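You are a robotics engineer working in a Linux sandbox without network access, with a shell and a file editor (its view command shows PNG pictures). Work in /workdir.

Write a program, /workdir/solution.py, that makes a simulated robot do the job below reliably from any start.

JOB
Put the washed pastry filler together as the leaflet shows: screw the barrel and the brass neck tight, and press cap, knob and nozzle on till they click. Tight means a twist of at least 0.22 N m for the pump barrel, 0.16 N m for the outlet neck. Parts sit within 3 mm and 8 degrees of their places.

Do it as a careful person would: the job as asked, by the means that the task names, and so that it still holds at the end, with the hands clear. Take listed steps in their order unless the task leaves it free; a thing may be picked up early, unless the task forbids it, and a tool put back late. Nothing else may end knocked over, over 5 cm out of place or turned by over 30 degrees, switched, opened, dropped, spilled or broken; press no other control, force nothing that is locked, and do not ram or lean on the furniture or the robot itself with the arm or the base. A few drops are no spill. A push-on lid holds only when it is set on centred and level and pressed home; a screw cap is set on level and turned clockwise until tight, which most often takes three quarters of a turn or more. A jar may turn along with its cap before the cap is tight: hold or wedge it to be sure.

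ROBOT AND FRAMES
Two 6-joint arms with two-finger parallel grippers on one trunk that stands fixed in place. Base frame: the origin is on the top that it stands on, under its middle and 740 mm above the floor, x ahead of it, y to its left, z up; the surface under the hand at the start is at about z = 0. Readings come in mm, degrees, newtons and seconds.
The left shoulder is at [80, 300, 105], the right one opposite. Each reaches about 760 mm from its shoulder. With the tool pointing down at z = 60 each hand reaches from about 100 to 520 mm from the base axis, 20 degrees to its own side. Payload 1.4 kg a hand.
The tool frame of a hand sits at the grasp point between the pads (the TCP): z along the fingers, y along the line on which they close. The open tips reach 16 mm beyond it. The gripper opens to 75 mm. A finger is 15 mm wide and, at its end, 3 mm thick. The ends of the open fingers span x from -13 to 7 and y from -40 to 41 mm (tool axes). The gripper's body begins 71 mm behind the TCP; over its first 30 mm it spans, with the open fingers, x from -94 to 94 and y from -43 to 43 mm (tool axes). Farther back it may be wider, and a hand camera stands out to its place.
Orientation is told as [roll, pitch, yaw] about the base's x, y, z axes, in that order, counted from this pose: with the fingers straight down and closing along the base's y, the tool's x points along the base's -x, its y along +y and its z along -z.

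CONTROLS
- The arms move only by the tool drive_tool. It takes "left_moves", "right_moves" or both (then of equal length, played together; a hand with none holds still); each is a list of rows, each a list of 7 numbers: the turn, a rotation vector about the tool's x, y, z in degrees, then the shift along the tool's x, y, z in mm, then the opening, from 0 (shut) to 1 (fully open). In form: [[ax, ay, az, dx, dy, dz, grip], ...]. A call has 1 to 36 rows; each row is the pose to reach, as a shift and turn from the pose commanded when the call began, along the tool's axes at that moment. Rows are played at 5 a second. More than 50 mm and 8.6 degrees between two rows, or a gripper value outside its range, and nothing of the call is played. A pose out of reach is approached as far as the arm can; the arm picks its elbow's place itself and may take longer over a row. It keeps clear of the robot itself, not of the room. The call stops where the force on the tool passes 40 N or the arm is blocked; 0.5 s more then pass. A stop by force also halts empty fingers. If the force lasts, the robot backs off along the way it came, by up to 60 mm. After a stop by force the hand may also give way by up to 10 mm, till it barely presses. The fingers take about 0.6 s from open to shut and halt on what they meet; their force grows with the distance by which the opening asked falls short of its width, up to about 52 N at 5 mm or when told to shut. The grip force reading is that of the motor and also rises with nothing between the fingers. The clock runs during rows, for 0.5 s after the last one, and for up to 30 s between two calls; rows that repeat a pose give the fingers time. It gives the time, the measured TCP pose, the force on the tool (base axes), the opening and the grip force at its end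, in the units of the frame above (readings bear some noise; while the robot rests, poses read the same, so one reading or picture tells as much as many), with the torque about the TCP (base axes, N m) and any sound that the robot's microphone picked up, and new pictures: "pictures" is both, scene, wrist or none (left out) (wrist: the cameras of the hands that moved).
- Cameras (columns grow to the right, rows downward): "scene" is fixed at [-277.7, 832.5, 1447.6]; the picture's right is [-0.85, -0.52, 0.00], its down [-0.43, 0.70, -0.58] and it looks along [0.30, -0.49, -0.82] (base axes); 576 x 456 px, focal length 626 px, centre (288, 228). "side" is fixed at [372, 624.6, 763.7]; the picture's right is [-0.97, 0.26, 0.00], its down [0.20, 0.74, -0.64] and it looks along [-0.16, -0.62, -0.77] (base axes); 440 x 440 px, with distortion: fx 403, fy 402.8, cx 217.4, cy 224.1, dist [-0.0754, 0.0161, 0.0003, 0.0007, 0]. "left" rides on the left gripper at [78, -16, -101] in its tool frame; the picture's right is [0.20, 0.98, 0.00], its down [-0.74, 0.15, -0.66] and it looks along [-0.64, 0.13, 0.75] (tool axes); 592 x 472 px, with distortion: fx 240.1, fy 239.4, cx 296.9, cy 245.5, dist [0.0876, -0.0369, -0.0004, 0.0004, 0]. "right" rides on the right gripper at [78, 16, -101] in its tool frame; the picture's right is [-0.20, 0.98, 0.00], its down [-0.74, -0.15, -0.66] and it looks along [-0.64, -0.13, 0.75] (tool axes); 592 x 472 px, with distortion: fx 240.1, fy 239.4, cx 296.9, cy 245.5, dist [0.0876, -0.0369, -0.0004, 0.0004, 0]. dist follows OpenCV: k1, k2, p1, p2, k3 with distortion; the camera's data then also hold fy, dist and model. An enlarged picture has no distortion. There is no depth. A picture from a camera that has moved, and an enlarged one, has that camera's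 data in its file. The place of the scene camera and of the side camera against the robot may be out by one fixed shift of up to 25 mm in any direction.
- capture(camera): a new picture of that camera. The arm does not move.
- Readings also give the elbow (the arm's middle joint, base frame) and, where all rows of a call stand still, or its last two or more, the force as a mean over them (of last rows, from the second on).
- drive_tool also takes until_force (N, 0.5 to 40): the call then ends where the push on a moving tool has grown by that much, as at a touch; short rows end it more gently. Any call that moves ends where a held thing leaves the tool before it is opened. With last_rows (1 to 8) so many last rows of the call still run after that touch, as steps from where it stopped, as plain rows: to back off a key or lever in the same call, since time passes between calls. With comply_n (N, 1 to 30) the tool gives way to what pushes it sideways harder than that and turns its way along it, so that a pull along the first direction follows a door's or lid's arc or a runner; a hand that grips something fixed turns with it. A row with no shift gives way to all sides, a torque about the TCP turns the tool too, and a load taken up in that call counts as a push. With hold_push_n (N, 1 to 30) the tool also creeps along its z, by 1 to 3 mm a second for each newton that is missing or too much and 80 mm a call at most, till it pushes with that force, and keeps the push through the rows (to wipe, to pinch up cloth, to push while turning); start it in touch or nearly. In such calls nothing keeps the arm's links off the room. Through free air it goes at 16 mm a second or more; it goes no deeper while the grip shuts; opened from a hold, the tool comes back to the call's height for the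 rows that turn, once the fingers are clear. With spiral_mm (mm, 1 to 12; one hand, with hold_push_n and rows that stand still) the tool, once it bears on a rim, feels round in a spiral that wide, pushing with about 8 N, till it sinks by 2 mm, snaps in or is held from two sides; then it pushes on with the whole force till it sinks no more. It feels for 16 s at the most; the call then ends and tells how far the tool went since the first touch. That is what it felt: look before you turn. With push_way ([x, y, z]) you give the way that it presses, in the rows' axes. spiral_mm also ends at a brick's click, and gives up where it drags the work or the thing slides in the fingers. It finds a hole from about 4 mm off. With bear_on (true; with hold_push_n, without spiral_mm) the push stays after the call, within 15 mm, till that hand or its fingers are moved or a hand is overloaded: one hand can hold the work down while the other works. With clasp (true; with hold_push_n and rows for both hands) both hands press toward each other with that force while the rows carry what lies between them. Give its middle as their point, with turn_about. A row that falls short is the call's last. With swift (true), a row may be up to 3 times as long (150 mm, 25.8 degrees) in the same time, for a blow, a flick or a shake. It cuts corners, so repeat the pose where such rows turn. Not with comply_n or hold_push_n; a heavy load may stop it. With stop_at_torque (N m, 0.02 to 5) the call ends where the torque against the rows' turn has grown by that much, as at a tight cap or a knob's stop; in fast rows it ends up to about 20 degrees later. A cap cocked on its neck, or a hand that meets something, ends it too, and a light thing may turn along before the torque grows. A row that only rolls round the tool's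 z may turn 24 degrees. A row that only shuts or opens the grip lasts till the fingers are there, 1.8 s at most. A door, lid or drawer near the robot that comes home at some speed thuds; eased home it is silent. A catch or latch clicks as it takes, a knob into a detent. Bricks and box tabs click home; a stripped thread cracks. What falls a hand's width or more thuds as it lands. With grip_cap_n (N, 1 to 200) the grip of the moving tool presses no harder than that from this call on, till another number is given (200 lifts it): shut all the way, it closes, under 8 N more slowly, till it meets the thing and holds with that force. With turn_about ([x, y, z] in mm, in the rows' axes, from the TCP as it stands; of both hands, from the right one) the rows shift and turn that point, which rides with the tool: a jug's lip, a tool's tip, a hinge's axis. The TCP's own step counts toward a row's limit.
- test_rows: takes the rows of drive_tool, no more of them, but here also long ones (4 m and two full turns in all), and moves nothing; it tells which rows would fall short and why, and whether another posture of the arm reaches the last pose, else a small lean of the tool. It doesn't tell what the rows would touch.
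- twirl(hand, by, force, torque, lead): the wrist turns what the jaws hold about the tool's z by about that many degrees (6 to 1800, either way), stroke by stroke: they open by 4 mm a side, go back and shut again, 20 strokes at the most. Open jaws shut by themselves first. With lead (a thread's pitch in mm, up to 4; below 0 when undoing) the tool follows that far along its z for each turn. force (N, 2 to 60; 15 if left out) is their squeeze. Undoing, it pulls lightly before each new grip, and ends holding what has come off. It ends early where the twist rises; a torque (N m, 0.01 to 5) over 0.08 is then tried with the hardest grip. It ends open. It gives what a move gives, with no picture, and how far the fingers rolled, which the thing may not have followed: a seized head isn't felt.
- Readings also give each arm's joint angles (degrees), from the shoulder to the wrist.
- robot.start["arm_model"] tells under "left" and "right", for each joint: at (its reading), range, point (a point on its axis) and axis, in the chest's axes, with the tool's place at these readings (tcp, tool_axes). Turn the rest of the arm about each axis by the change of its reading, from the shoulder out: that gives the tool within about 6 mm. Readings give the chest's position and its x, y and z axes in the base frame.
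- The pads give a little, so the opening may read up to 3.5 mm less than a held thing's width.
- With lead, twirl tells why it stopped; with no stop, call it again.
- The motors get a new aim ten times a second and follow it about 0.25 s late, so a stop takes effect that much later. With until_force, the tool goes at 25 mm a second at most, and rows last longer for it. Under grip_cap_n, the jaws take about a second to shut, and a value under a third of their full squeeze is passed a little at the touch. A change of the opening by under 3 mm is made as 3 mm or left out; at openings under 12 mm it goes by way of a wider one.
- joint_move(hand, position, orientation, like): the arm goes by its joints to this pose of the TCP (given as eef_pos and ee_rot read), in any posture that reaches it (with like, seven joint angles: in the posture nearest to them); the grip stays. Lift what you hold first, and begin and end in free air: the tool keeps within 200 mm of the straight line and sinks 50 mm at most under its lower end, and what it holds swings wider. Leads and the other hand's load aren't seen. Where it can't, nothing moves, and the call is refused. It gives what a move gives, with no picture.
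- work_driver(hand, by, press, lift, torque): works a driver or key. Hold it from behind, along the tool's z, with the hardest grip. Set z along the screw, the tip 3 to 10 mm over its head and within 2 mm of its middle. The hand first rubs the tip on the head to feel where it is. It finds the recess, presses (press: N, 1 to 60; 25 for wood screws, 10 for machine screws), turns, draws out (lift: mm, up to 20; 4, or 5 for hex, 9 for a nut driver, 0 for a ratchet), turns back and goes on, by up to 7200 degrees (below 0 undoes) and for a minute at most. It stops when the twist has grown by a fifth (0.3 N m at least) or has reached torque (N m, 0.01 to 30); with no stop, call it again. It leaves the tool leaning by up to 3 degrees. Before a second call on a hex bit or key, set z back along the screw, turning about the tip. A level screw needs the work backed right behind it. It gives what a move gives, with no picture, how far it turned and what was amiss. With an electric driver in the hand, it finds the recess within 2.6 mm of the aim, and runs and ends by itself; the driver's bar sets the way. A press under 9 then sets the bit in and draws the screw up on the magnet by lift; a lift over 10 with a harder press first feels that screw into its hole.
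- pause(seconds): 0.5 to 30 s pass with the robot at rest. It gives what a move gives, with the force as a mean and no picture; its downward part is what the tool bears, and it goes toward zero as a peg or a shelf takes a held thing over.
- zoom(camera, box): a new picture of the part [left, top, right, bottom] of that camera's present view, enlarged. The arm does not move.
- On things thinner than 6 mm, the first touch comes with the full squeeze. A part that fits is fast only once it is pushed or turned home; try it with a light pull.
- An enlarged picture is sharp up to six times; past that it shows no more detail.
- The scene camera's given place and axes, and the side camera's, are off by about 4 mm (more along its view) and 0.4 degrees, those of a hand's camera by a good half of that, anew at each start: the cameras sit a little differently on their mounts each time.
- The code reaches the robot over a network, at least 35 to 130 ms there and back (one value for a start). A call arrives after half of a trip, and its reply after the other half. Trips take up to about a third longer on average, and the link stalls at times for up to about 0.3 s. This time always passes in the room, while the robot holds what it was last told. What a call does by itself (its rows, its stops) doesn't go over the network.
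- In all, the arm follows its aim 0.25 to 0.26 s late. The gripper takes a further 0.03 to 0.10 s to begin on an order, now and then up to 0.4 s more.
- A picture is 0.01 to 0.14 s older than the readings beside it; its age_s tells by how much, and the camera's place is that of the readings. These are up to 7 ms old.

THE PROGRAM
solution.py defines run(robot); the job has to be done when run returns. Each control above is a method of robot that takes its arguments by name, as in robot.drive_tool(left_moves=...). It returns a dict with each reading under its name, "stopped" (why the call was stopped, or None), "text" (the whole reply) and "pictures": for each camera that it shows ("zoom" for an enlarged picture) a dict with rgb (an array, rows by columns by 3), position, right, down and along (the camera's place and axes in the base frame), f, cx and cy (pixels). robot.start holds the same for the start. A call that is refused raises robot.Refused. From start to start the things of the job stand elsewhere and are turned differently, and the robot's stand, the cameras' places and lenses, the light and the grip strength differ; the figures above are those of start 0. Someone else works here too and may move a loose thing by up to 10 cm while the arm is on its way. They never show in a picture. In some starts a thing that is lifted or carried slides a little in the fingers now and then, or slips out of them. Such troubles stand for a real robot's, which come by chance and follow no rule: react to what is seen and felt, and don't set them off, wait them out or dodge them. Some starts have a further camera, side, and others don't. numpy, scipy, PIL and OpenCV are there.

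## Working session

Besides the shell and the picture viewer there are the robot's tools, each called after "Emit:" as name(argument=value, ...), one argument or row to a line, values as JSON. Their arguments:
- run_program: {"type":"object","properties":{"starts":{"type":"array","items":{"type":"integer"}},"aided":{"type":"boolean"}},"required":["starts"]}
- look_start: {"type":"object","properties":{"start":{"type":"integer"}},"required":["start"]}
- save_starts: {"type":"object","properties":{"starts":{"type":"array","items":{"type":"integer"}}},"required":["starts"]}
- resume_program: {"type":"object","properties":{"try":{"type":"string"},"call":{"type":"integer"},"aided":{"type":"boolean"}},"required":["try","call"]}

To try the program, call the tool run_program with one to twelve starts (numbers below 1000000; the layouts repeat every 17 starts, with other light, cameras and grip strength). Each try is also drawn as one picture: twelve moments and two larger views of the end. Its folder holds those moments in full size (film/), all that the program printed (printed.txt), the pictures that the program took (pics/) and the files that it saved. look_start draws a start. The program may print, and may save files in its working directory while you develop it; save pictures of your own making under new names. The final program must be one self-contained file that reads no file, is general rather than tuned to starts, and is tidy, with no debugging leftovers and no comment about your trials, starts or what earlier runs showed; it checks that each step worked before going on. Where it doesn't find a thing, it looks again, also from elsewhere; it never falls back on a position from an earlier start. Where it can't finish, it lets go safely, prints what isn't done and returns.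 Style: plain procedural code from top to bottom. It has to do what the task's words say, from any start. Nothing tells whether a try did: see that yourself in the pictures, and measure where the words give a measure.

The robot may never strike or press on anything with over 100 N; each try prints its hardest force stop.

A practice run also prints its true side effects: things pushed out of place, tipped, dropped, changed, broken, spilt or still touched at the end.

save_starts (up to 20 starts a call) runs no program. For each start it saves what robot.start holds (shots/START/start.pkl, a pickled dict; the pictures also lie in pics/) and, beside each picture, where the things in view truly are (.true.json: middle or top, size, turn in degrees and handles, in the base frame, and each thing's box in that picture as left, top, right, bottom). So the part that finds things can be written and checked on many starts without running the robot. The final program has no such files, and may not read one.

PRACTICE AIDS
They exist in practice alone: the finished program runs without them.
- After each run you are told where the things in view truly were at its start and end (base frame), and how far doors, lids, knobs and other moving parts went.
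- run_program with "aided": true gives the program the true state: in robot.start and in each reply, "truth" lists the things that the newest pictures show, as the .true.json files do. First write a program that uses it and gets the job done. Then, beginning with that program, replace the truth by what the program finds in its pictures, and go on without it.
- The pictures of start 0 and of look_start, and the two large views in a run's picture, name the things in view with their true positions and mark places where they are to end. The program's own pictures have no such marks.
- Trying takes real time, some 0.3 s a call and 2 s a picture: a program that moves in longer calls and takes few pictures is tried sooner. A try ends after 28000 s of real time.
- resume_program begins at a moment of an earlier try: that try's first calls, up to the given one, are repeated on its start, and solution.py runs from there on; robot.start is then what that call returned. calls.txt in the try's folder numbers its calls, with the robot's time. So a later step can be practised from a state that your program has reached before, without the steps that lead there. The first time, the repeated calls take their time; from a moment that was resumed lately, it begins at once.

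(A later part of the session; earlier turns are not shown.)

```bash
cd /workdir; cat src/h_plan.py src/i_handle.py
```

```text
# ---------------------------------------------------------------- choosing grips

def leaflet_step(name, on, x, entry, release, home, lean, squeeze, finish):
    return Bag(name=name, on=on, x=x, entry=entry, release=release, home=home, lean=lean, squeeze=squeeze, finish=finish)


# The part, what takes it and where along the base; the heights of its lower end as it meets that, is let go
# and is home; how far the hand may lean, how hard it squeezes, and what makes the part fast.
STEPS = [leaflet_step(*row) for row in (
    ('ball', 'base', IN, 50, 50, 19, 35, 15, 'set'),
    ('ball 2', 'base', OUT, 50, 50, 19, 35, 15, 'set'),
    ('cage', 'base', IN, 50, 28, 21, 60, 200, 'set'),
    ('gasket', 'base', PUMP, 50, 51, 34, 25, 5, 'sweep'),
    ('barrel', 'base', PUMP, 50, 45, 38.5, 60, 200, 'screw'),
    ('neck', 'base', OUT, 50, 45, 39.5, 60, 200, 'screw'),
    ('piston', 'barrel', PUMP, 113.5, 40, 39, 60, 200, 'set'),
    ('cap', 'piston', PUMP, 144, 104, 104, 50, 200, 'press'),
    ('knob', 'piston', PUMP, 153.5, 141.5, 141.5, 60, 200, 'press'),
    ('nozzle', 'neck', OUT, 84.5, 73, 72.5, 60, 200, 'press'),
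    ('collar', 'nozzle', OUT, 127.5, 74.5, 72.5, 50, 20, 'set'),
    ('hopper', 'base', IN, 50, 40, 39, 45, 200, 'set'),
    ('cover', 'hopper', IN, 127, 121.5, 121, 50, 200, 'set'))]
HOVER = 12

# Where the fingers may pinch each kind: heights along its axis, the width there, the stretch that has
# this width, how far the pinch lies off the axis, and whether the part can be fitted in that grip.
PINCHES = {
    'ball': [([8], 16, (8, 8), 0, True)],
    'cage': [([38, 32], 4, (20, 46), 0, True), ([9], 24, (0, 16), 0, False)],
    'gasket': [([2.6, 3.3, 4], 39, (0, 5), 0, True)],
    'barrel': [([62, 50], 40, (0, 75), 0, True), ([35, 15], 40, (0, 75), 0, False)],
    'neck': [([23], 32, (11, 33), 0, True), ([40], 16, (33, 45), 0, False), ([4], 24, (0, 11), 0, False)],
    'piston': [([102, 92], 10, (14, 113), 0, True), ([65, 35], 10, (14, 113), 0, False), ([7], 29, (0, 14), 0, False)],
    'cap': [([8], 49, (0, 16), 0, True)],
    'knob': [([13], 32, (6, 20), 0, True)],
    'nozzle': [([12, 16], 23, (0, 20), 0, True)],
    'collar': [([7], 54, (0, 13), 0, True)],
    'hopper': [([77], 3.3, (44, 88), side * 36.2, True) for side in (1, -1)],
    'cover': [([21], 18, (10, 29), 0, True)],
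}
LEANS = np.array([0, 10, 20, 30, 37, 44, 51, 58, 66, 90, 114, 122, 129, 136, 143, 150, 165])
SPINS, FINE_SPINS = np.arange(0, 360, 15), np.arange(0, 360, 3)
SPARES = (17, 7)
SLANTS = (0, -12, 12)
LYING = {'cage': 98, 'piston': 95, 'nozzle': 101}


def grips_of(arm, thing):
    """All grips on a thing, as poses of the tool in its frame, apart from the spin about its axis."""
    out = []
    for heights, width, (low, high), aside, final in PINCHES[thing.kind]:
        blade = thing.kind == 'cage' and final
        aheads = {14: 0} if thing.kind == 'gasket' else {3: 0, 7: 0, 11: 0, 13.5: 0, 15.5: 0} if blade else {3: 0, 7: 0, 11: 0, 13.5: 30}
        for height, lean, ahead in product(heights, np.r_[-LEANS[:0:-1], LEANS, 180], aheads):
            G = shift(0, aside, height) @ turn(1, lean + 180) @ shift(1, 0, -ahead)
            x, _, z = carry(inverse(G), np.outer(np.arange(low, high + 0.5), UP)).T
            touch = ((z < 16) & (z > -12) & (x < 7) & (x > np.interp(z, (-12, 16), (-29, -4.4)))).sum()
            balls = hand_balls(arm, width + 3 + 2 * bool(aside))
            if (distance_to(thing.body, carry(G, balls[:, :3])) > balls[:, 3] - 0.5).all():
                cost = 60 / (touch + 4) + 0.25 * ahead + 0.03 * abs(height - thing.body.middle[2]) + aheads[ahead]
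                out.append((G, width, lean, cost, final))
    for lean, ahead in product((-90, 90), (5, 9, 12)) if thing.kind in ('cage', 'neck', 'knob', 'nozzle') else ():
        out.append((pose(at=thing.body.middle) @ turn(1, lean + 180) @ turn(2, 90) @ shift(1, 0, -ahead), thing.body.high[2], lean, 12 + ahead, False))
    return Bag(**dict(zip(('G', 'width', 'lean', 'cost', 'final'), map(np.array, zip(*out)))))


def grip_costs(w, arm, T, G, opening, lift, spins=SPINS, slack=0):
    """The cost of each grip at each spin on a thing at T; endless where the arm can't take it and go straight up by the lift.

    Slack eases the margins, for a grip that came out a little off the planned one."""
    tools = (T @ turn(2, spins)) @ G[:, None]
    costs = np.full(tools.shape[:2], np.inf)
    corners = [(x, y, z) for x, z in ((7, 16), (-98, -50), (98, -95)) for y in (-3, 3)]
    g, s = np.nonzero(carry(tools, corners)[..., 2].min(-1) > -slack)
    q = joints_for(w, arm, tools[g, s])
    ok = joint_room(q) > 2 - slack
    g, s, q = g[ok], s[ok], q[ok]
    room = np.minimum(joint_room(q), joint_room(joints_for(w, arm, shift(0, 0, np.broadcast_to(lift, len(G))[g]) @ tools[g, s])) + 1 + slack)
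    ok = np.nonzero(room > 2 - slack)[0]
    for part in np.array_split(ok, len(ok) // 500 + 1) if len(ok) else ():
        gaps = clearance(w, arm, q[part], opening[g[part]])
        cost = np.interp(gaps, (-2, 0.8, 2, 5, 20), (130, 12, 5, 2, 0.4)) + 25 / np.maximum(room[part], 0.5) + 0.03 * np.abs(q[part, 4]) + 0.01 * np.abs(q[part, 5])
        cost += 0.06 * np.maximum(length(tools[g[part], s[part], :2, 3] - arm.foot[:2, 3]) - 420, 0)
        costs[g[part], s[part]] = np.where(gaps > 0.8 - slack, cost, np.inf)
    return costs


def pick_costs(w, arm, thing, grips, spins):
    """The costs of taking a thing where it lies, by how far the fingers open, grip and spin, and those spins."""
    spins = np.r_[spins + np.degrees(np.arctan2(thing.T[2, 1], thing.T[2, 0])), 0, 180]
    costs = np.array([grip_costs(w, arm, thing.T, grips.G, grips.width + spare, 45, spins, 1.5) + 30 / spare for spare in SPARES])
    if thing.kind == 'cage':
        costs[:, grips.width < 10, :-2] = np.inf
    return costs + grips.cost[:, None] + 25 * np.abs((thing.T @ turn(2, spins))[:, 2, 1]), spins


def rest_costs(w, arm, rest, G, width, slack=0):
    """The costs of setting a thing down, by how far it leans as it is let go, grip and spin."""
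    return np.array([grip_costs(w, arm, shift(0, 0, abs(slant) / 6) @ rest.T, G @ turn(1, slant), width + 14, 45, rest.spins, slack) + abs(slant)
                     for slant in SLANTS])


def seat_pose(w, step, height):
    """The pose of a step's part with its lower end at this height over the table, in line with what takes it."""
    at = carry(w.base.T, [step.x, 0, height])
    if step.on != 'base':
        T = place_of(w, w.things[step.on])
        at = T[:3, 3] + T[:3, 2] * min(height - T[2, 3], w.things[step.on].body.high[2])
    return pose(w.base.T[:3, :3], [at[0], at[1], height])


def seat_costs(w, arm, thing, step, G, width, spins=SPINS, slack=0):
    """The cost of fitting the part with each grip at each spin."""
    lean = angle_between(-G[:, :3, 2], UP)
    costs = np.full((len(G), len(spins)), np.inf)
    ok = lean < step.lean + 3 * slack
    lift = np.maximum(step.entry + HOVER - step.release, thing.body.high[2] + 18 - G[ok, 2, 3])
    costs[ok] = grip_costs(w, arm, seat_pose(w, step, step.release), G[ok], width[ok] + 10, lift, spins, slack)
    return costs + 0.12 * lean[:, None]


def free_spots(w, thing, count):
    """Places on the bare table with room round them, among the things that are known to stand on it."""
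    known = np.concatenate([carry(t.T, t.body.skin)[:, :2] for t in map(w.things.get, FIXTURES) if t.T is not None])
    hull = ConvexHull(known).equations
    spots = grid_round((350, 0), 10, 20, 30).reshape(-1, 3)
    spots = spots[((spots[:, :2] @ hull[:, :2].T + hull[:, 2]).max(1) < -20) & (spots[:, 0] > 110)]
    room = np.full(len(spots), 90.0)
    for other in w.things.values():
        if other.T is not None and other is not thing and not other.holder:
            room = np.minimum(room, distance_to(other.body, carry(inverse(place_of(w, other)), spots)))
    wish, out = room - 0.04 * length(spots - w.base.T[:3, 3]), []
    for _ in range(count):
        if room[wish.argmax()] > thing.body.size + 12:
            out.append(spots[wish.argmax()])
        wish -= 60 * np.exp(-(length(spots - spots[wish.argmax()]) / 80) ** 2)
    return out


def plan_grip(w, thing, step):
    """The best arm and grip to take a thing with, and where it may be set down for a better grip."""
    arms = list(w.arms.values())
    grips = grips_of(arms[0], thing)
    for spins in (SPINS, FINE_SPINS):
        picks = [pick_costs(w, arm, thing, grips, spins) for arm in arms]
        first = np.array([costs.min((0, 2)) for costs, _ in picks])
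        first += [[5 * thing.tried.count((arm.name, lean)) ** 2 for lean in grips.lean] for arm in arms]
        if first.min() < 35:
            break
    kept, thing.T = thing.T, None
    last = np.array([seat_costs(w, arm, thing, step, grips.G, grips.width).min(1) for arm in arms]) + np.where(grips.final, 0, np.inf)
    onward, rests = last, []
    for turns, enough in (([np.eye(4)], 45), (turn(2, np.arange(0, 360, 45)) @ turn(1, LYING.get(thing.kind, 90)), 55)):
        if (first + onward).min() > enough and np.isfinite(first).any():
            for spot, rot in product(free_spots(w, thing, 8 if len(turns) == 1 else 5), turns):
                rests.append(Bag(T=at_rest(w, thing.body, rot, spot), spins=SPINS if len(turns) == 1 else np.array([0, 180])))
                rests[-1].costs = np.array([rest_costs(w, arm, rests[-1], grips.G, grips.width).min(2) for arm in arms])
            for _ in range(3):
                for rest in rests:
                    rest.value = (rest.costs[:, 0] + grips.cost + onward).min() + 20 + 5 * len(thing.tried)
                onward = np.min([last] + [rest.costs.min(1) + rest.value for rest in rests], 0)
    thing.T = kept
    a, g = np.unravel_index((first + onward).argmin(), first.shape)
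    log('plan', thing.name, arms[a].name, 'lean', grips.lean[g], 'G', grips.G[g][:3, 3], 'first', first[a, g], 'last', last[a, g], 'onward', onward[a, g], len(rests))  #DEV
    if not np.isfinite(first[a, g] + onward[a, g]):
        return None
    costs, spins = picks[a]
    spare, spin = np.unravel_index(costs[:, g].argmin(), costs[:, g].shape)
    thing.tried.append((arms[a].name, grips.lean[g]))
    for rest in rests:
        rest.spins = rest.spins - spins[spin]
    return Bag(arm=arms[a], G=turn(2, spins[spin]) @ grips.G[g], width=grips.width[g], opening=grips.width[g] + SPARES[spare],
               direct=last[a, g] <= onward[a, g], rests=rests)


# ---------------------------------------------------------------- taking and setting down

def seen(w, pic, thing, **options):
    found = follow(w, pic, thing, least=0.27, **options)
    log('  see', thing.name, found and (found.match, found.share, found.surprise, found.step), len(pic.marks), true_error(w, thing))  #DEV
    snap(w, pic, thing.name)  #DEV
    return bool(found and found.good)


def close_looks(w, point, distance, half, slants):
    """Pictures of a place from several sides."""
    arm, pics = nearest_arm(w, point), []
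    take_turn(w, arm)
    for slant in slants:
        if go_and_see(w, arm, point, distance, slant=slant, avoid=[pic.pose[:3, 3] - point for pic in pics]):
            pics.append(look(w, arm, point, half))
    return pics


def inspect(w, thing):
    """Finds out exactly how a loose thing lies; looks farther and farther round if it is gone. Says whether it was found."""
    point = None if thing.T is None else middle_of(w, thing)
    for radius in (0, 150, 600):
        if radius == 150 and point is not None:
            find(w, thing, close_looks(w, point, 300, 190, (10, 30, 30)), point, radius, 0.3)
        elif radius:
            find(w, thing, sweep(w, table_spots(w), 3, 8), w.base.T[:2, 3], radius, 0.3)
        if thing.T is not None:
            point = middle_of(w, thing)
            pics = close_looks(w, point, 170 + thing.body.size, 70 + thing.body.size, (15, 45))
            known = [thing.T]
            if pics and find(w, thing, pics, point, 30):
                known = [thing.T] + [upside_down(thing.body, thing.T)] * (thing.kind in ('knob', 'cap', 'collar', 'neck')) + known
            score = best_of(w, thing, known, pics, [3, 3, 3, 7, 7, 15], 0.35)
            if score and thing.kind == 'barrel': log('ribs', ribs(w, pics, thing))  #DEV
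            if score and thing.kind == 'barrel' and ribs(w, pics, thing) < 0:
                thing.T = upside_down(thing.body, thing.T)
                put(w, thing, thing.T, [1.2, 1.2, 1.2, 3, 3, 6])
            log('inspect', thing.name, radius, score, true_error(w, thing))  #DEV
            for i, pic in enumerate(pics): snap(w, pic, thing.name + '_i%d' % i)  #DEV
            if score:
                lowest = min(carry(thing.T, thing.body.skin), key=lambda point: point[2])
                thing.T = shift(0, 0, np.clip(ground_at(w, lowest) - lowest[2], 0, 4) * (thing.kind != 'ball')) @ thing.T
                return True
    return False


def set_fingers(w, arm, gap, squeeze=200):
    return drive(w, arm, [], grip=gap, rest=3, grip_cap_n=squeeze)


def pick(w, thing, plan, squeeze):
    """Takes a thing and lifts it. Says whether it is in the hand."""
    arm = plan.arm
    take_turn(w, arm)
    set_fingers(w, arm, plan.opening)
    if not travel(w, arm, joints_for(w, arm, shift(0, 0, 45) @ thing.T @ plan.G)):
        return False
    for heights in ((45, 20), (0,)):
        there = seen(w, look(w, arm, middle_of(w, thing), thing.body.size + 30), thing)
        if not (there and all(reach(w, arm, shift(0, 0, height) @ thing.T @ plan.G, 0.9 + height / 30, until_force=22) for height in heights)):
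            slide(w, arm, shift(0, 0, 45) @ thing.T @ plan.G)
            return False
    G = inverse(thing.T) @ tool_pose(w, arm)
    log('  close', thing.name, unscrew(inverse(plan.G) @ G))  #DEV
    set_fingers(w, arm, 0, squeeze)
    log('  gap', arm.gap, plan.width)  #DEV
    if holds(arm, plan.width):
        off = unscrew(inverse(plan.G) @ G)
        put(w, thing, inverse(plan.G @ screw(off * [1, 0, 1, 0, 1, 0])), [2, 0.5, 2, 2, 5, 2], holder=arm)
        arm.load, arm.width = thing, plan.width
    else:
        set_fingers(w, arm, plan.opening)
    slide(w, arm, shift(0, 0, 45) @ tool_pose(w, arm))
    shake(w, arm)
    if arm.load:
        look_in_hand(w, arm, middle_of(w, thing))
    return bool(arm.load)


def shake(w, arm, degrees=0.25):
    """Allows for the arm's bending under a load that has changed."""
    w.P[arm.slots[LOCAL], arm.slots[LOCAL]] += degrees ** 2


def loosen(w, arm, degrees):
    """Forgets the play of the joints, and takes it to be at least so wide."""
    slots = arm.slots[PLAY]
    w.x[slots] = w.P[slots] = w.P[:, slots] = 0
    w.P[slots, slots] = np.maximum(SPREAD[PLAY], degrees) ** 2


def look_in_hand(w, arm, target):
    """Looks how the part sits in the fingers, and where the hand is."""
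    thing = arm.load
    pic = look(w, arm, target, thing.body.size + 40)
    for spread in ([0.5, 0.1, 0.5, 0.3, 1.5, 0.3], [4, 1, 4, 3, 15, 3]):
        unsettle(w, thing, spread)
        if seen(w, pic, thing):
            break


def let_go(w, arm, spare, lift):
    """Opens the fingers and draws the hand up."""
    put(w, arm.load, place_of(w, arm.load), [1.5, 1.5, 2, 4, 4, 4])
    arm.load = None
    set_fingers(w, arm, arm.width + spare)
    shake(w, arm)
    slide(w, arm, shift(0, 0, lift) @ tool_pose(w, arm))


def set_down(w, arm, rests):
    """Stands or lays the held part where it can be taken again with a better grip."""
    thing, G = arm.load, inverse(arm.load.T)
    costs = [rest_costs(w, arm, rest, G[None], np.array([arm.width]), 2.5)[:, 0] + rest.value for rest in rests]
    for i in np.argsort([cost.min() for cost in costs])[:4]:
        slant, spin = np.unravel_index(costs[i].argmin(), costs[i].shape)
        T = shift(0, 0, abs(SLANTS[slant]) / 6) @ rests[i].T @ turn(2, rests[i].spins[spin])
        log('  set down', T[:3, 3], SLANTS[slant], costs[i].min())  #DEV
        if np.isfinite(costs[i].min()) and travel(w, arm, joints_for(w, arm, shift(0, 0, 45) @ T @ G @ turn(1, SLANTS[slant]))):
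            look_in_hand(w, arm, middle_of(w, thing))
            lower(w, arm, T @ inverse(thing.T) @ turn(1, SLANTS[slant]))
            return True
    return False


def lower(w, arm, goal):
    """Takes the tool straight over or under the goal, until the held part rests on the ground, and lets go."""
    points = carry(goal @ arm.load.T, arm.load.body.skin)
    tips = carry(goal, [(x, y * arm.gap / 2, 16) for x in (-4.4, 7) for y in (-1, 1)])
    depth = min(points[:, 2].min(), tips[:, 2].min() - 1) - ground_at(w, points.mean(0))
    reach(w, arm, shift(0, 0, 8 - depth) @ goal, until_force=22)
    slide(w, arm, shift(0, 0, -1 - depth) @ goal, step=3, until_force=15)
    let_go(w, arm, 14, 45)


def put_back(w, arm, T):
    """Lays the held part on a free spot, tilted as it lay at T."""
    thing = arm.load
    rests = [Bag(T=at_rest(w, thing.body, turn(2, yaw) @ pose(T[:3, :3]), spot), spins=np.zeros(1), value=0)
             for spot in free_spots(w, thing, 8) for yaw in range(0, 360, 30)]
    slide(w, arm, shift(0, 0, 20) @ tool_pose(w, arm))
    if not set_down(w, arm, rests):
        goal = T @ inverse(thing.T)
        lower(w, arm, goal if travel(w, arm, joints_for(w, arm, shift(0, 0, 45) @ goal)) else tool_pose(w, arm))
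```

```bash
cd /workdir; cat src/j_fit.py; cat dev/hooks.py; cat build.py
```

```text
# ---------------------------------------------------------------- fitting

# Degrees by which the joints yield to each N m.
GIVE = np.array([0.18, 0.14, 0.17, 1.4, 1.5, 6.0])
# The twist in N m that counts as tight: the 0.22 that is asked, and room for the joints' friction in the reading.
FIRM_TWIST = 0.6


def push(w, arm, tool, force):
    """Lets the pads, held up at a pose of the tool, push straight down with a force."""
    q = joints_for(w, arm, tool)
    frames = chain(q + joint_errors(w, arm, q))
    at, down = carry(frames[-1], 6 * UP), -force * foot_pose(w, arm)[2, :3]
    torques = [sign * np.cross(at - frame[:3, 3], down) @ frame[:3, axis] / 1000 for frame, (axis, sign) in zip(frames, JOINT_AXES)]
    give = (GIVE + np.maximum(w.x[arm.slots][SAG], 0)) * torques
    return drive(w, arm, [np.clip(goal + give, LOW, HIGH) for goal in in_reach([q])], rest=2)


def press(w, arm, tool):
    """Pushes the gripped part down harder and harder until it clicks, and eases off."""
    clicks = w.clicks
    for force in (10, 18, 25, 32, 38):
        stopped = push(w, arm, tool, force)['stopped']
        log('  press', force, arm.force, miss(w, arm, tool))  #DEV
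        if w.clicks > clicks or stopped or arm.force[2] > 30:
            break
    push(w, arm, tool, 0)


def bring(w, arm, step):
    """Carries the held part over its seat. Returns the spin at which it is to go in, or None."""
    thing = arm.load
    costs = seat_costs(w, arm, thing, step, inverse(thing.T)[None], np.array([arm.width]), FINE_SPINS, 2.5)[0]
    for i in np.argsort(costs)[:24:6]:
        if np.isfinite(costs[i]) and travel(w, arm, joints_for(w, arm, holding(w, arm, step, FINE_SPINS[i], step.entry + HOVER))):
            return FINE_SPINS[i]
    return None


def holding(w, arm, step, spin, height):
    """The pose of the tool that puts the held part in line with its seat, with its lower end at this height."""
    return seat_pose(w, step, height) @ turn(2, spin) @ inverse(arm.load.T)


def line_up(w, arm, step, spin, heights):
    """Brings the held part just over its seat by sight."""
    for height in heights:
        reach(w, arm, holding(w, arm, step, spin, step.entry + height), 1.5, until_force=22)
        look_in_hand(w, arm, seat_pose(w, step, step.entry)[:3, 3])
        log('  over seat', unscrew(inverse(seat_pose(w, step, step.entry + height) @ turn(2, spin)) @ place_of(w, arm.load)))  #DEV
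    reach(w, arm, holding(w, arm, step, spin, step.entry + 2), 0.7)


def guide(w, arm, tool, offsets, **options):
    """Leads the tool through these offsets from a pose."""
    drive(w, arm, in_reach(joints_for(w, arm, pose(at=offsets) @ tool)), **options)


def past_rim(w, arm, step):
    """Looks whether the held part has passed the rim of its seat, allowing for the arm's bending."""
    loosen(w, arm, 0.45)
    look_in_hand(w, arm, seat_pose(w, step, step.entry)[:3, 3])
    depth = step.entry - place_of(w, arm.load)[2, 3]
    log('  depth', depth, arm.force, w.x[arm.slots][PLAY])  #DEV
    loosen(w, arm, 0)
    return depth > 2.7


def feel_in(w, arm, step, spin):
    """Lowers the held part past the rim of its seat; if it catches, pushes it, then circles on the rim. Says whether it went in."""
    rim, down = holding(w, arm, step, spin, step.entry), np.outer(np.linspace(0, -7, 5), UP)
    guide(w, arm, rim, down)
    if past_rim(w, arm, step):
        return True
    push(w, arm, shift(0, 0, -3) @ rim, 9)
    if past_rim(w, arm, step):
        return True
    circles = [(r * np.cos(1.05 * i), r * np.sin(1.05 * i), -2.3) for i, r in enumerate(np.r_[0, np.linspace(1, 4, 20), 2, 0])]
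    guide(w, arm, rim, np.r_[circles, down[2:]])
    return past_rim(w, arm, step)


def take_as_seated(w, thing, step, spin=0):
    """Believes a part to be in its seat."""
    height = step.release if step.finish == 'screw' and not thing.fast else step.home
    spread = [1.5, 1.5, 3, 10, 10, 5] if step.finish == 'sweep' else [0.5, 0.5, 2.5, 1, 1, 5]
    put(w, thing, inverse(w.base.T) @ seat_pose(w, step, height) @ turn(2, spin), spread, fitted=True)


def insert(w, arm, step, spin):
    """Puts the held part into its seat, presses it on if it has to click, and lets it go. Keeps it if it won't go in."""
    thing, clicks = arm.load, w.clicks
    for heights in ((HOVER, 4), (4,), (HOVER, 4), (4,)):
        line_up(w, arm, step, spin, heights)
        checkpoint(w, step, 'held %d' % spin)  #DEV
        if step.release >= step.entry or feel_in(w, arm, step, spin):
            tool = holding(w, arm, step, spin, step.release)
            guide(w, arm, tool, np.outer(np.r_[np.arange(0, step.entry - 8 - step.release, 4)[:0:-1], 0], UP), until_force=16)
            log('  down', place_of(w, thing)[2, 3], arm.force)  #DEV
            if step.finish == 'press' and w.clicks == clicks:
                press(w, arm, tool)
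            let_go(w, arm, 10, max(25, thing.body.high[2] + 18 - inverse(thing.T)[2, 3]))
            take_as_seated(w, thing, step, spin)
            thing.fast = step.finish == 'press' and w.clicks > clicks
            return


def plan_stroke(w, thing, T):
    """The arm and the grip with which a part at T is best turned, and the length of a stroke."""
    kept, thing.T, best = thing.T, None, (np.inf, None)
    for arm in w.arms.values():
        grips = grips_of(arm, thing)
        ok = grips.final & (np.abs(grips.lean) < 40)
        G, width = grips.G[ok], grips.width[ok]
        turning = grip_costs(w, arm, T, G, width + 12, 0)
        costs = grip_costs(w, arm, T, G, width + 12, 40) + (grips.cost + 0.2 * np.abs(grips.lean))[ok, None]
        for count in range(1, 11):
            worst = np.max([np.roll(turning, k, -1) for k in range(count + 1)], 0) + costs + 70 / count
            g, s = np.unravel_index(worst.argmin(), worst.shape)
            best = min(best, (worst[g, s], Bag(arm=arm, G=turn(2, SPINS[s]) @ G[g], width=width[g], stroke=15 * count)), key=lambda pair: pair[0])
    thing.T = kept
    return best[1]


def tighten(w, plan, seat):
    """Turns the part between the open fingers clockwise, stroke by stroke. Says whether it came to bear a firm twist."""
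    arm, snug, tight = plan.arm, False, False

    def postures(angles, height):
        return in_reach(joints_for(w, arm, shift(0, 0, height) @ seat @ turn(2, -angles) @ plan.G))

    for _ in range(2200 // plan.stroke):
        set_fingers(w, arm, 0)
        if not holds(arm, plan.width):
            set_fingers(w, arm, plan.width + 12)
            break
        angles = np.arange(5, min(plan.stroke, 45) + 1, 5) if snug else np.arange(7.5, plan.stroke + 1, 7.5)
        if snug:
            tight, snug = any(drive(w, arm, [q])[arm.name + '_ft_torque'][2] > FIRM_TWIST for q in postures(angles, -1.5)), False
        else:
            snug = bool(drive(w, arm, postures(angles, -1.5), stop_at_torque=0.1)['stopped'])
        log('  turn', snug, tight, arm.gap, arm.force, np.array(DEV.last[arm.name + '_ft_torque']), arm.aim - arm.q)  #DEV
        set_fingers(w, arm, plan.width + 12)
        done = angles[np.argmin([length(q - arm.q) for q in postures(angles, 0)] or 0)]
        drive(w, arm, postures(np.r_[np.arange(done, 0, -7.5), 0], 0))
        settle(arm)
        if tight:
            break
    return tight


def sweep_rim(w, plan, seat):
    """Closes the fingertips just over the rim from several sides, which tips in a ring that has caught on it."""
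    for angle in np.linspace(0, min(plan.stroke, 135), 4):
        reach(w, plan.arm, seat @ turn(2, -angle) @ plan.G, 1.2, 2, until_force=22)
        set_fingers(w, plan.arm, plan.width - 7, 8)
        set_fingers(w, plan.arm, plan.width + 12)


def make_fast(w, thing, step):
    """Comes from above to a part that is in its seat, and screws, presses or sweeps it home."""
    level = step.entry if step.finish == 'sweep' else step.home
    plan = plan_stroke(w, thing, seat_pose(w, step, level))
    if not plan:
        return
    arm = plan.arm
    log('stroke', arm.name, angle_between(-plan.G[:3, 2], UP), plan.stroke, plan.G[:3, 3])  #DEV
    take_turn(w, arm)
    set_fingers(w, arm, plan.width + 12)
    if not travel(w, arm, joints_for(w, arm, seat_pose(w, step, level + 40) @ plan.G)):
        return
    for heights in ((40, 20), (0,)):
        seen(w, look(w, arm, middle_of(w, thing), 70), thing)
        there = all(reach(w, arm, seat_pose(w, step, level + height) @ plan.G, 0.9 + height / 20, until_force=22) for height in heights)
    checkpoint(w, step, 'fast')  #DEV
    seat, thing.fast = seat_pose(w, step, level), there
    if there and step.finish == 'screw':
        thing.fast = tighten(w, plan, seat)
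    elif there and step.finish == 'sweep':
        sweep_rim(w, plan, seat)
    elif there:
        set_fingers(w, arm, 0, step.squeeze)
        press(w, arm, seat @ plan.G)
        set_fingers(w, arm, plan.width + 12)
    slide(w, arm, shift(0, 0, 40) @ tool_pose(w, arm))
    take_as_seated(w, thing, step)


def ball_shows(w, pic, step):
    """Whether a ball covers the dark bore in the middle of a valve seat."""
    points = grid_round((step.x, 0), 22, 1, 8).reshape(-1, 3)
    radius = length(points[:, :2] - (step.x, 0))
    light = sample(pic.lab, project(pic.lens, carry(inverse(pic.pose) @ w.base.T, points))[0])[:, 0]
    log('  ball', light[radius < 3].mean() / np.median(light[(radius > 5.5) & (radius < 8)]), len(pic.marks))  #DEV
    return light[radius < 3].mean() > 0.9 * np.median(light[(radius > 5.5) & (radius < 8)])


def off_seat(w, thing, step):
    """How far the lower end of a part is from the axis of its seat."""
    return length((place_of(w, thing) - seat_pose(w, step, 0))[:2, 3])


def seated_height(w, thing, step):
    """Looks how high the lower end of a part stands in its seat. If it isn't in there, it counts as loose and endlessly high."""
    point, deep = middle_of(w, thing), step.home + thing.body.high[2] < 50
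    for slant in (0, 5, 10) if deep else (40, 25, 55):
        for pic in close_looks(w, point, 170, 70, [slant]):
            if thing.kind == 'ball' and ball_shows(w, pic, step):
                return step.home
            if thing.kind != 'ball' and seen(w, pic, thing) and place_of(w, thing)[2, 3] < step.entry - 1:
                log('  true', place_of(w, thing)[2, 3], TRUE.get(thing.kind), TRUE.get(thing.kind, {}).get('foot_top_z'))  #DEV
                return place_of(w, thing)[2, 3]
    log('LOOSE')  #DEV
    put(w, thing, at_rest(w, thing.body, np.eye(4), point) if thing.kind == 'ball' else place_of(w, thing), [0] * 6)
    if thing.kind != 'ball' and inspect(w, thing) and off_seat(w, thing, step) < 6 and thing.T[2, 3] < step.entry - 1:
        height = thing.T[2, 3]
        take_as_seated(w, thing, step)
        return height
    thing.fast = False
    return np.inf


# ---------------------------------------------------------------- the job

def fetch(w, thing, step):
    """Takes a loose part and fits it, or sets it down where it can be taken with a better grip."""
    plan, lay = plan_grip(w, thing, step), thing.T
    if plan and pick(w, thing, plan, step.squeeze):
        arm = plan.arm
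        spin = bring(w, arm, step) if plan.direct else None
        if spin is not None:
            insert(w, arm, step, spin)
        if arm.load and (spin is not None or not set_down(w, arm, plan.rests)):
            put_back(w, arm, lay)


def do_step(w, step):
    """Fits one part and checks it, and tries again where something goes amiss. Says whether it is home."""
    thing = w.things[step.name]
    for _ in range(10):
        checkpoint(w, step)  #DEV
        try:
            if thing.fitted:
                make_fast(w, thing, step)
            elif inspect(w, thing):
                fetch(w, thing, step)
            else:
                return False
        except Slipped:
            print(f'The {thing.kind} slipped out of the fingers; looking for it.')
            log('SLIPPED')  #DEV
            if off_seat(w, thing, step) < 20:
                take_as_seated(w, thing, step)
        if thing.fitted and (thing.fast or step.finish != 'sweep'):
            if seated_height(w, thing, step) < step.home + 2.5 and (thing.fast or step.finish == 'set'):
                return True
    return False


def stand_clear(w):
    """Lets go of what is still held and parks both arms."""
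    for arm in w.arms.values():
        if arm.load:
            lower(w, arm, tool_pose(w, arm))
    for arm in w.arms.values():
        take_turn(w, arm)


def run(robot):
    robot = Spy(robot)  #DEV
    w, todo = new_world(robot), list(STEPS)
    try:
        if find_fixtures(w):
            survey(w)
            while todo and do_step(w, todo[0]):
                log('DONE', todo[0].name)  #DEV
                todo.pop(0)
    except robot.Refused as refusal:
        print('A move was refused:', refusal)
    stand_clear(w)
    log('END', len(todo))  #DEV
    print('Not fitted: ' + ', '.join(step.name for step in todo) if todo else 'The pastry filler is assembled.')
import pickle, time, os, sys
np.set_printoptions(precision=2,suppress=True,linewidth=200)
cv2.setNumThreads(1)
def short(n): return n if 'board' in n else n.split()[-1]
def truth_poses(truth):
    """name -> candidate poses from a truth list"""
    out={}; nb=0
    for t in truth:
        n=short(t['name']); c=np.array(t['centre'],float)
        if n=='ball': n=('ball','ball 2')[nb]; nb+=1
        if n in ('base','hopper board','pump board','leaflet'): out[n]=[shift(c[0],c[1],0)@turn(2,t['yaw'])]; continue
        b=SHAPES[n.rstrip(' 2')]
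        if t['tilt']<3 or t['tilt']>177 or 'ball' in n: out[n]=[pose(at=c)@turn(2,t['yaw'])@turn(0,0 if 'ball' in n else t['tilt'])@pose(at=-b.middle)]
        else: out[n]=[pose(at=c)@turn(2,a)@turn(1,t['tilt'])@turn(2,s)@pose(at=-b.middle) for a in range(0,360,20) for s in ((0,60,120) if n=='cage' else (0,))]
    return out
def overlay(w,pic,k=1,fingers=True):
    im=cv2.resize((255*(pic.rgb8/255)**.8).astype(np.uint8),None,fx=k,fy=k,interpolation=cv2.INTER_CUBIC); items=blockers_of(w,pic,None); n=10 if pic.q is pic.arm.q else 5
    for i,(b,T) in enumerate(items):
        if i>=n or (i%5<2 and fingers):
            e=visible_edges(pic,b,T,items[:i]+items[i+1:])
            for (u,v),c in zip(e.pixels*k,e.contour): im[int(v),int(u):int(u)+2]=(0,255,0) if c else (255,0,255)
    return im
T00=time.time(); TRUE={}; DEV=Bag(n=0,pics=[],w=None)
def fmt(x):
    if isinstance(x,(float,np.floating)): return '%.2f'%x
    if isinstance(x,np.ndarray): return '['+' '.join('%.1f'%v if np.abs(x).max()>.95 else '%.2f'%v for v in x.ravel())+']'
    if isinstance(x,(tuple,list)): return '('+' '.join(map(fmt,x))+')'
    if isinstance(x,dict) and 'centre' in x: return '%s yaw %d tilt %d'%(np.array(x['centre']).astype(int),x['yaw'],x['tilt'])
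    return str(x)
def log(*a):
    with open('log.txt','a') as f: print('[%d|%.0f]'%(DEV.n,time.time()-T00),*map(fmt,a),file=f)
def note_truth(tr):
    if not tr: return
    balls=[t for t in tr if 'ball' in t['name']]
    for t in tr:
        if 'ball' not in t['name']: TRUE[short(t['name'])]=t
    if len(balls)==2: TRUE['ball'],TRUE['ball 2']=balls
    DEV.balls=balls
class Spy:
    def __init__(s,r): s.r=r; s.start=r.start; s.Refused=r.Refused; note_truth(r.start.get('truth'))
    def __getattr__(s,k):
        def f(**a):
            r=getattr(s.r,k)(**a); DEV.n+=1; note_truth(r.get('truth')); DEV.last=r
            if 'left_joint angles' in r: open('q.txt','a').write('%d %s %s\n'%(DEV.n,k,' '.join(str(v) for h in HANDS for v in r[h+'_joint angles']+r[h+'_force'])))
            if r.get('stopped'): log('STOP',k,r['stopped'][:110])
            if r.get('heard'): log('HEARD',r['heard'])
            return r
        return f
def true_error(w,t):
    c=[TRUE[k] for k in TRUE if k.rstrip(' 2')==t.kind]+(getattr(DEV,'balls',[]) if t.kind=='ball' else [])
    if not c or t.T is None: return None
    c=min(c,key=lambda x:length(middle_of(w,t)-x['centre'])); B=truth_poses([TRUE['base']])['base'][0]
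    e=carry(inverse(w.base.T),middle_of(w,t))-carry(inverse(B),c['centre'])
    return '%s tilt %.0f/%d'%(np.round(e,1),angle_between(place_of(w,t)[:3,2],UP),c['tilt'])
def dump(w,pics):
    pics=[Bag(**{k:v for k,v in vars(p).items() if k not in('lab','tint','rgb8','arm','chroma')},arm=p.arm.name,cast=np.median((np.log(p.rgb8/255+.02)[...,::2]-np.log(p.rgb8/255+.02)[...,1:2]-p.chroma)[::20,::20].reshape(-1,2),0),png=cv2.imencode('.png',p.rgb8)[1]) for p in pics]
    things={n:t.T for n,t in w.things.items()}; arms={n:Bag(**vars(a)) for n,a in w.arms.items()}
    pickle.dump((w.x,w.P,things,arms,pics,dict(TRUE)),open('survey.pkl','wb'))
def snap(w,pic,tag):
    os.makedirs('ov',exist_ok=True); cv2.imwrite('ov/%03d_%s.jpg'%(DEV.n,tag.replace(' ','_')),overlay(w,pic)[...,::-1],[cv2.IMWRITE_JPEG_QUALITY,92])
def keep_state(w,arm,shot):
    if not isinstance(w.robot,Spy): return
    os.makedirs('st',exist_ok=True)
    things={n:dict(T=t.T,holder=t.holder and t.holder.name,fitted=t.fitted) for n,t in w.things.items()}
    arms={n:Bag(**dict(vars(a),load=a.load and a.load.name)) for n,a in w.arms.items()}
    pickle.dump((w.x,w.P,things,arms,arm.name,dict(shot,rgb=cv2.imencode('.png',shot['rgb'])[1]),dict(TRUE)),open('st/%03d.pkl'%DEV.n,'wb'))
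def pack(w):
    things={n:dict(T=t.T,holder=t.holder and t.holder.name,fitted=t.fitted,fast=t.fast) for n,t in w.things.items()}
    arms={n:Bag(**dict(vars(a),load=a.load and a.load.name)) for n,a in w.arms.items()}
    return (w.x,w.P,things,arms,dict(TRUE))
def checkpoint(w,step,tag=''):
    os.makedirs('cp',exist_ok=True); pickle.dump(pack(w),open('cp/%04d.pkl'%DEV.n,'wb')); log('== CP',DEV.n,step.name,tag)
def restore(robot,path):
    x,P,things,arms,TR=pickle.load(open(path,'rb'))[:5]; TRUE.update(TR if isinstance(TR,dict) else {})
    w=Bag(clicks=0,robot=robot and Spy(robot),arms=arms,things={},x=x,P=P); DEV.n=int(os.path.basename(path)[:-4])
    for i,name in enumerate(NAMES):
        kind=name.rstrip(' 2'); v=things[name]
        w.things[name]=Bag(name=name,kind=kind,body=SHAPES[kind],colour=LOOKS[kind][0],slots=np.arange(6)+72+6*i,T=v['T'],holder=arms.get(v['holder']),fitted=v['fitted'],fast=v.get('fast',False),tried=[])
    for a in arms.values(): a.load=w.things.get(a.load); a.lead=getattr(a,'lead',a.aim-a.q)
    w.base=w.things['base']; return w
#!/usr/bin/env python3
"""build.py [final] [main file]: joins src/*.py into solution.py (lines marked #DEV are dropped in the final one)"""
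import sys,glob,re
final='final' in sys.argv
mains=[a for a in sys.argv[1:] if a.endswith('.py')]
txt=''.join(open(f).read() for f in sorted(glob.glob('/workdir/src/[a-z]_*.py')))
if final:
    txt=''.join(l for l in txt.splitlines(True) if '#DEV' not in l).rstrip()+'\n'
else:
    txt+='\n'+open('/workdir/dev/hooks.py').read()
    open('/workdir/dev/lib.py','w').write(txt)
    for m in mains: txt+='\n'+open(m).read()
if final or mains: open('/workdir/solution.py','w').write(txt)
compile(txt,'s','exec'); print(len(txt.splitlines()),'lines')
```

```bash
cd /workdir; ls runs/024_start19; grep -n "" runs/024_start19/log.txt | grep -v "reach" | sed -n '1,140p' | cut -c1-230
```

```text
calls.txt
cp
film
film.png
log.txt
ov
pics
printed.txt
q.txt
solution.py
st
survey.pkl
1:[24|52] pin right ((base 0.64))
2:[26|58] pin right ((hopper board 0.51) (pump board 0.63))
3:[29|72] pin left ((base 0.75))
4:[31|78] pin left ((hopper board 0.59))
5:[58|159] collar 0.41 [-5.7 -0.4  0.5] tilt 177/0
6:[58|160] gasket 0.72 [ 0.  -0.1 -2. ] tilt 0/0
7:[58|160] knob 0.49 [ 2.8  0.1 -2.2] tilt 89/0
8:[58|162] cage 0.69 [ 1.1 -0.8  1.9] tilt 97/98
9:[58|162] neck 0.46 [-0.1  1.6  2.2] tilt 90/90
10:[58|164] cover 0.75 [ 0.6 -1.  -2.9] tilt 0/0
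11:[58|168] hopper 0.76 [ 1.3  0.6 -0.7] tilt 0/0
12:[58|170] cap 0.43 [-7.8  4.3  3. ] tilt 3/0
13:[58|172] barrel 0.49 [ 0.2  1.1 -0.6] tilt 87/90
14:[58|174] nozzle 0.61 [-6.1 -0.8  4.9] tilt 102/101
15:[58|177] piston 0.51 [ 0.2 -0.3  1. ] tilt 89/90
16:[58|179] ball 0.62 [-0.3 -0.5  1.1] tilt 1/0
17:[58|182] ball 2 0.50 [-0.7  1.1 -1.5] tilt 1/0
18:[58|182] == CP 58 ball 
19:[63|222] inspect ball 0 0.69 [-0.6  1.   0.7] tilt 1/0
20:[63|225] plan ball left lean 0 G [-1.0 0.0 19.0] first 19.03 last 6.87 onward 6.87 0
21:[66|232]   see ball (0.66 1 0.01 [-0.52 -0.04 -0.04 0.01 0.07 0.01]) 1 [-0.5  0.4  0.7] tilt 1/0
25:[70|240]   see ball (0.67 1 0.02 [0.01 0.06 0.07 -0.01 0.05 0.00]) 1 [-0.6  0.4  0.7] tilt 1/0
29:[73|245]   close ball [-0.68 0.20 0.40 -0.29 -0.14 -0.00]
30:[74|249]   gap 14.70 16
31:[76|254]   see ball (0.60 0.78 0.39 [-1.1 0.3 -0.7 0.1 0.3 0.0]) 1 [-0.2  0.3  0.1] tilt 1/1
33:[79|265]   see ball (0.65 0.78 0.52 [-0.62 0.50 0.62 0.06 0.07 -0.00]) 1 [ 0.7 -0.7  0.9] tilt 0/1
34:[79|266]   over seat [-0.64 -0.44 0.85 -0.04 0.25 -0.05]
36:[81|270]   see ball (0.76 0.76 0.19 [-0.38 0.26 0.58 0.09 0.10 -0.00]) 1 [ 0.4 -0.8  1.5] tilt 0/1
37:[81|270]   over seat [-0.6 0.7 1.4 0.2 0.3 0.1]
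42:[85|277] == CP 85 ball held 168
43:[86|279]   down 50.45 [-2.6 3.6 -1.9]
44:[91|298]   ball 1.63 1
45:[91|298] DONE ball
46:[91|298] == CP 91 ball 2 
47:[96|316] inspect ball 2 0 0.58 [0.3 0.8 0.2] tilt 1/0
48:[96|317] plan ball 2 right lean -10 G [-2.9 0.0 18.7] first 22.50 last 7.47 onward 7.47 0
49:[100|335]   see ball 2 (0.64 1 0.04 [-0.08 -0.32 0.18 -0.01 -0.03 -0.01]) 1 [0.6 0.9 0.3] tilt 1/0
53:[104|342]   see ball 2 (0.64 1 0.05 [0.01 -0.14 0.15 0.01 -0.02 -0.00]) 1 [0.8 0.8 0.3] tilt 1/0
56:[106|346]   close ball 2 [0.78 -0.37 0.49 0.02 0.15 0.18]
57:[107|350]   gap 15.00 16
58:[109|355]   see ball 2 (0.44 0.75 0.79 [0.3 0.6 2.1 0.5 -0.2 0.0]) 1 [-2.9  1.7 -3.1] tilt 3/1
60:[112|366]   see ball 2 (0.59 0.71 0.34 [-0.43 -0.76 0.51 -0.17 0.11 0.01]) 1 [-0.5  2.5 -2.4] tilt 0/2
61:[112|366]   over seat [-0.14 -0.69 0.45 0.11 0.37 -0.36]
63:[114|371]   see ball 2 (0.63 0.74 0.13 [-0.31 -0.45 0.48 -0.07 0.06 0.01]) 1 [ 0.4  1.4 -1.4] tilt 0/1
64:[114|371]   over seat [1.3 -0.8 1.5 0.3 -0.2 -0.4]
66:[115|373] == CP 115 ball 2 held 51
67:[116|376]   down 50.41 [-0.5 0.2 5.9]
68:[120|387]   ball 2.21 2
69:[120|387] DONE ball 2
70:[120|387] == CP 120 cage 
71:[126|407] inspect cage 0 0.72 [-0.3 -0.6 -0.9] tilt 98/98
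72:[126|417] plan cage left lean 90 G [11.0 0.0 10.0] first 11.55 last inf onward 48.55 48
73:[129|440]   see cage (0.61 1 1.01 [1.6 0.2 0.5 -0.0 -0.3 0.2]) 0 [-0.4 -0.7  0.1] tilt 98/98
76:[132|446]   see cage (0.63 1 0.04 [0.01 0.00 -0.15 0.03 -0.03 -0.05]) 0 [-0.4 -0.7  0.1] tilt 98/98
79:[134|450]   close cage [0.35 0.54 0.30 -0.18 0.03 0.35]
80:[135|453]   gap 21.30 24.00
81:[137|459]   see cage (0.64 0.78 0.09 [-0.64 -0.20 -0.22 -0.10 0.27 -0.05]) 1 [-0.9 -0.1 -0.4] tilt 98/98
82:[137|459]   set down [190.0 -102.8 14.1] 0 48.55
83:[138|467] STOP drive_tool stopped in row 12 (left hand): the held thing left the tool; the commanded pose is now the measured one
84:[138|467] SLIPPED
85:[138|467] == CP 138 cage 
86:[142|476] inspect cage 0 0 None
87:[153|522] inspect cage 150 0.67 [ 0.8 -1.7  2.4] tilt 99/103
88:[153|531] plan cage right lean -114 G [-9.6 0.0 3.6] first 12.02 last inf onward 53.72 48
89:[156|551]   see cage (0.51 1 1.31 [-1.5 -1.1 0.5 0.7 -0.5 2.1]) 0 [-0.  -1.   2.1] tilt 99/103
94:[161|559]   see cage (0.49 1 0.68 [-0.5 0.1 0.3 0.2 0.1 2.5]) 0 [-0.1 -1.1  2. ] tilt 99/103
97:[163|563]   close cage [0.76 -0.45 0.68 0.01 0.08 0.47]
98:[164|566]   gap 21.60 24.00
99:[166|572]   see cage (0.44 0.75 0.97 [-0.5 1.3 0.9 1.9 1.3 0.2]) 0 [-0.5 -1.9  1.6] tilt 102/102
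100:[166|572]   set down [190.0 -102.8 14.1] 0 54.57
101:[168|580]   see cage (0.42 0.75 0.08 [0.07 -0.02 0.08 -0.06 -0.08 0.44]) 2 [-0.1 -1.1  0.4] tilt 98/99
103:[172|595] == CP 172 cage 
104:[176|605] inspect cage 0 0.69 [-0.2 -1.2 -0.7] tilt 104/103
105:[176|614] plan cage left lean 66 G [9.6 0.0 14.4] first 11.35 last inf onward 58.67 48
106:[180|643]   see cage (0.54 1 1.07 [-1.0 -0.7 0.5 -2.3 -0.2 -0.7]) 0 [-0.5 -0.7  1. ] tilt 102/103
111:[185|651]   see cage (0.50 1 1.02 [0.80 -0.15 0.50 -0.44 -0.26 0.42]) 2 [-1.5 -0.9  0.3] tilt 102/103
114:[187|655]   close cage [0.56 0.40 0.89 -0.30 0.09 0.12]
115:[188|658]   gap 21.60 24.00
116:[190|663]   see cage (0.52 0.82 1.24 [0.1 -0.3 1.6 -0.9 0.7 -1.2]) 2 [-2.1 -1.1  1.1] tilt 102/103
117:[190|663]   set down [190.0 -102.8 14.1] 0 59.68
118:[192|667]   see cage (0.53 0.83 0.22 [-0.04 0.01 0.18 -0.12 0.08 -0.64]) 2 [-1.3 -0.8  1.2] tilt 99/100
122:[198|685] == CP 198 cage 
123:[203|706] inspect cage 0 0.68 [-0.5 -0.1 -1.3] tilt 101/103
124:[203|716] plan cage right lean -122 G [-8.8 0.0 2.3] first 11.38 last inf onward 63.94 48
125:[206|732]   see cage (0.49 1 1.55 [-0.1 1.1 -0.0 1.7 0.3 6.4]) 0 [-0.6 -0.3  0.8] tilt 103/103
128:[209|738]   see cage (0.45 1 0.20 [0.0 0.1 0.3 0.0 0.0 1.0]) 0 [-0.7 -0.3  0.8] tilt 103/103
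133:[213|744]   close cage [-1.2 -0.9 0.5 -0.1 -0.3 -0.1]
134:[214|747]   gap 21.90 24.00
135:[216|751]   see cage (0.41 0.87 0.38 [0.16 0.39 0.26 0.18 -0.23 0.77]) 2 [-0.3 -0.4  0.9] tilt 102/103
136:[216|752]   set down [190.0 -102.8 14.1] 0 63.97
137:[218|756]   see cage (0.41 0.87 0.09 [0.00 0.07 -0.06 0.12 0.08 0.46]) 2 [ 0.3 -1.4  0.3] tilt 98/99
142:[223|772] STOP drive_tool stopped in row 5 (right hand): the force on the tool changed by as much as was asked; the commanded pose now l
143:[225|776] == CP 225 cage 
144:[229|785] inspect cage 0 0.68 [ 0.5 -0.7 -0.8] tilt 104/103
145:[229|794] plan cage left lean 58 G [8.8 0.0 15.7] first 11.59 last inf onward 69.14 48
146:[233|819]   see cage (0.57 1 1.97 [0.0 -1.4 1.4 -2.8 -0.3 0.2]) 2 [-0.6 -0.5  0.1] tilt 102/103
152:[239|828]   see cage (0.54 1 1.09 [-0.2 -0.1 0.0 -0.3 -0.1 -1.9]) 2 [-0.7 -0.5  0.1] tilt 102/103
157:[243|834]   close cage [-0.44 0.36 0.68 -0.34 -0.03 -0.03]
158:[244|837]   gap 21.60 24.00
159:[246|842]   see cage (0.51 0.84 1.73 [-0.2 -0.1 1.7 -3.9 -0.1 0.4]) 2 [-3.1 -1.6  1.5] tilt 99/101
160:[246|843]   set down [190.0 -102.8 14.1] 0 69.94
161:[248|847]   see cage (0.50 0.86 0.11 [0.13 -0.00 0.08 -0.11 -0.20 0.15]) 2 [-3.1 -1.3  1.9] tilt 99/101
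164:[253|865] == CP 253 cage 
165:[258|886] inspect cage 0 0.63 [-1.6 -2.2  1.1] tilt 97/103
166:[258|896] plan cage right lean -90 G [-11.0 0.0 8.0] first 11.56 last inf onward 74.16 48
167:[261|916]   see cage (0.44 1 5.53 [-1.6 1.1 -1.7 1.1 -1.4 9.1]) 0 [-0.9 -1.5  2.4] tilt 97/103
170:[264|922]   see cage (0.40 1 2.10 [0.1 0.6 -0.2 0.4 -0.6 3.3]) 0 [-0.9 -1.6  2.6] tilt 97/103
173:[266|926]   close cage [-0.54 -0.02 0.34 -0.12 -0.13 0.25]
174:[267|929]   gap 22.20 24.00
175:[269|935]   see cage (0.50 0.83 1.74 [-0.9 1.4 -0.9 1.0 2.6 0.7]) 0 [ 0.9 -1.3  3.5] tilt 99/102
176:[269|935]   set down [190.0 -102.8 14.1] 0 73.94
177:[271|941]   see cage (0.50 0.84 0.10 [-0.03 0.17 -0.14 0.07 0.06 0.10]) 0 [ 1.2 -0.7  4. ] tilt 98/102
180:[276|957] == CP 276 cage 
181:[280|969] inspect cage 0 0.68 [-0.1 -0.9 -0.9] tilt 104/103
182:[280|979] plan cage right lean -129 G [-7.9 0.0 1.3] first 11.47 last inf onward 79.33 48
183:[283|995]   see cage (0.51 1 0.93 [0.5 -0.5 0.7 -0.8 -0.7 4.5]) 0 [-0.5 -0.9  0.3] tilt 103/103
188:[288|1003]   see cage (0.47 1 0.44 [-0.34 -0.12 0.16 -0.41 -0.02 0.42]) 0 [-0.5 -0.8  0.3] tilt 103/103
190:[289|1005]   close cage [-0.44 -0.13 0.79 0.30 -0.09 -0.51]
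191:[290|1008]   gap 21.60 24.00
192:[292|1013]   see cage (0.54 0.83 0.59 [-0.4 1.1 0.2 -0.2 0.0 1.0]) 2 [ 0.4 -0.9  0.9] tilt 102/102
193:[292|1013]   set down [190.0 -102.8 14.1] 0 81.17
194:[294|1018]   see cage (0.51 0.83 0.05 [-0.00 0.04 -0.06 -0.01 -0.00 0.35]) 2 [ 0.5 -0.8 -0.2] tilt 98/97
197:[297|1031] STOP drive_tool stopped in row 4 (right hand): the force on the tool changed by as much as was asked; the commanded pose now l
198:[299|1035] == CP 299 cage 
199:[303|1045] inspect cage 0 0.69 [ 0.  -0.9 -1. ] tilt 104/103
200:[303|1055] plan cage right lean -136 G [-6.9 0.0 0.4] first 11.85 last inf onward 85.10 48
201:[306|1073]   see cage (0.49 1 1.01 [1.2 -0.9 0.4 -0.8 -0.7 3.7]) 0 [-0.3 -1.  -0.1] tilt 103/103
205:[310|1079]   see cage (0.51 1 0.62 [0.03 -0.22 0.17 -0.50 0.14 -0.59]) 2 [-0.2 -1.1 -0.4] tilt 103/103
208:[312|1083]   close cage [-0.21 0.77 0.38 -0.32 -0.01 -0.11]
209:[313|1086]   gap 21.60 24.00
210:[315|1092]   see cage (0.52 0.84 1.80 [-0.7 2.0 0.2 -0.3 0.2 1.5]) 2 [-0.  -0.6  0.3] tilt 103/102
211:[315|1092]   set down [190.0 -102.8 14.1] 0 87.84
212:[317|1097]   see cage (0.53 0.85 0.30 [0.04 0.04 -0.02 -0.08 -0.15 0.90]) 2 [-0.2 -0.6 -0. ] tilt 98/98
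214:[321|1111] == CP 321 cage 
215:[325|1122] inspect cage 0 0.69 [-0.  -0.8 -0.8] tilt 104/103
216:[325|1132] plan cage right lean -143 G [-5.8 0.0 -0.4] first 12.23 last inf onward 90.84 48
217:[328|1150]   see cage (0.56 1 1.31 [0.8 -1.4 0.8 -1.7 -0.7 -2.1]) 2 [-0.4 -1.  -0.4] tilt 103/103
220:[331|1156]   see cage (0.55 1 2.18 [-0.2 0.0 -0.3 0.4 0.1 2.7]) 2 [-0.2 -0.8 -0.5] tilt 103/103
224:[334|1161]   close cage [0.64 -0.38 0.44 -0.14 -0.04 -0.19]
225:[335|1164]   gap 21.60 24.00
```

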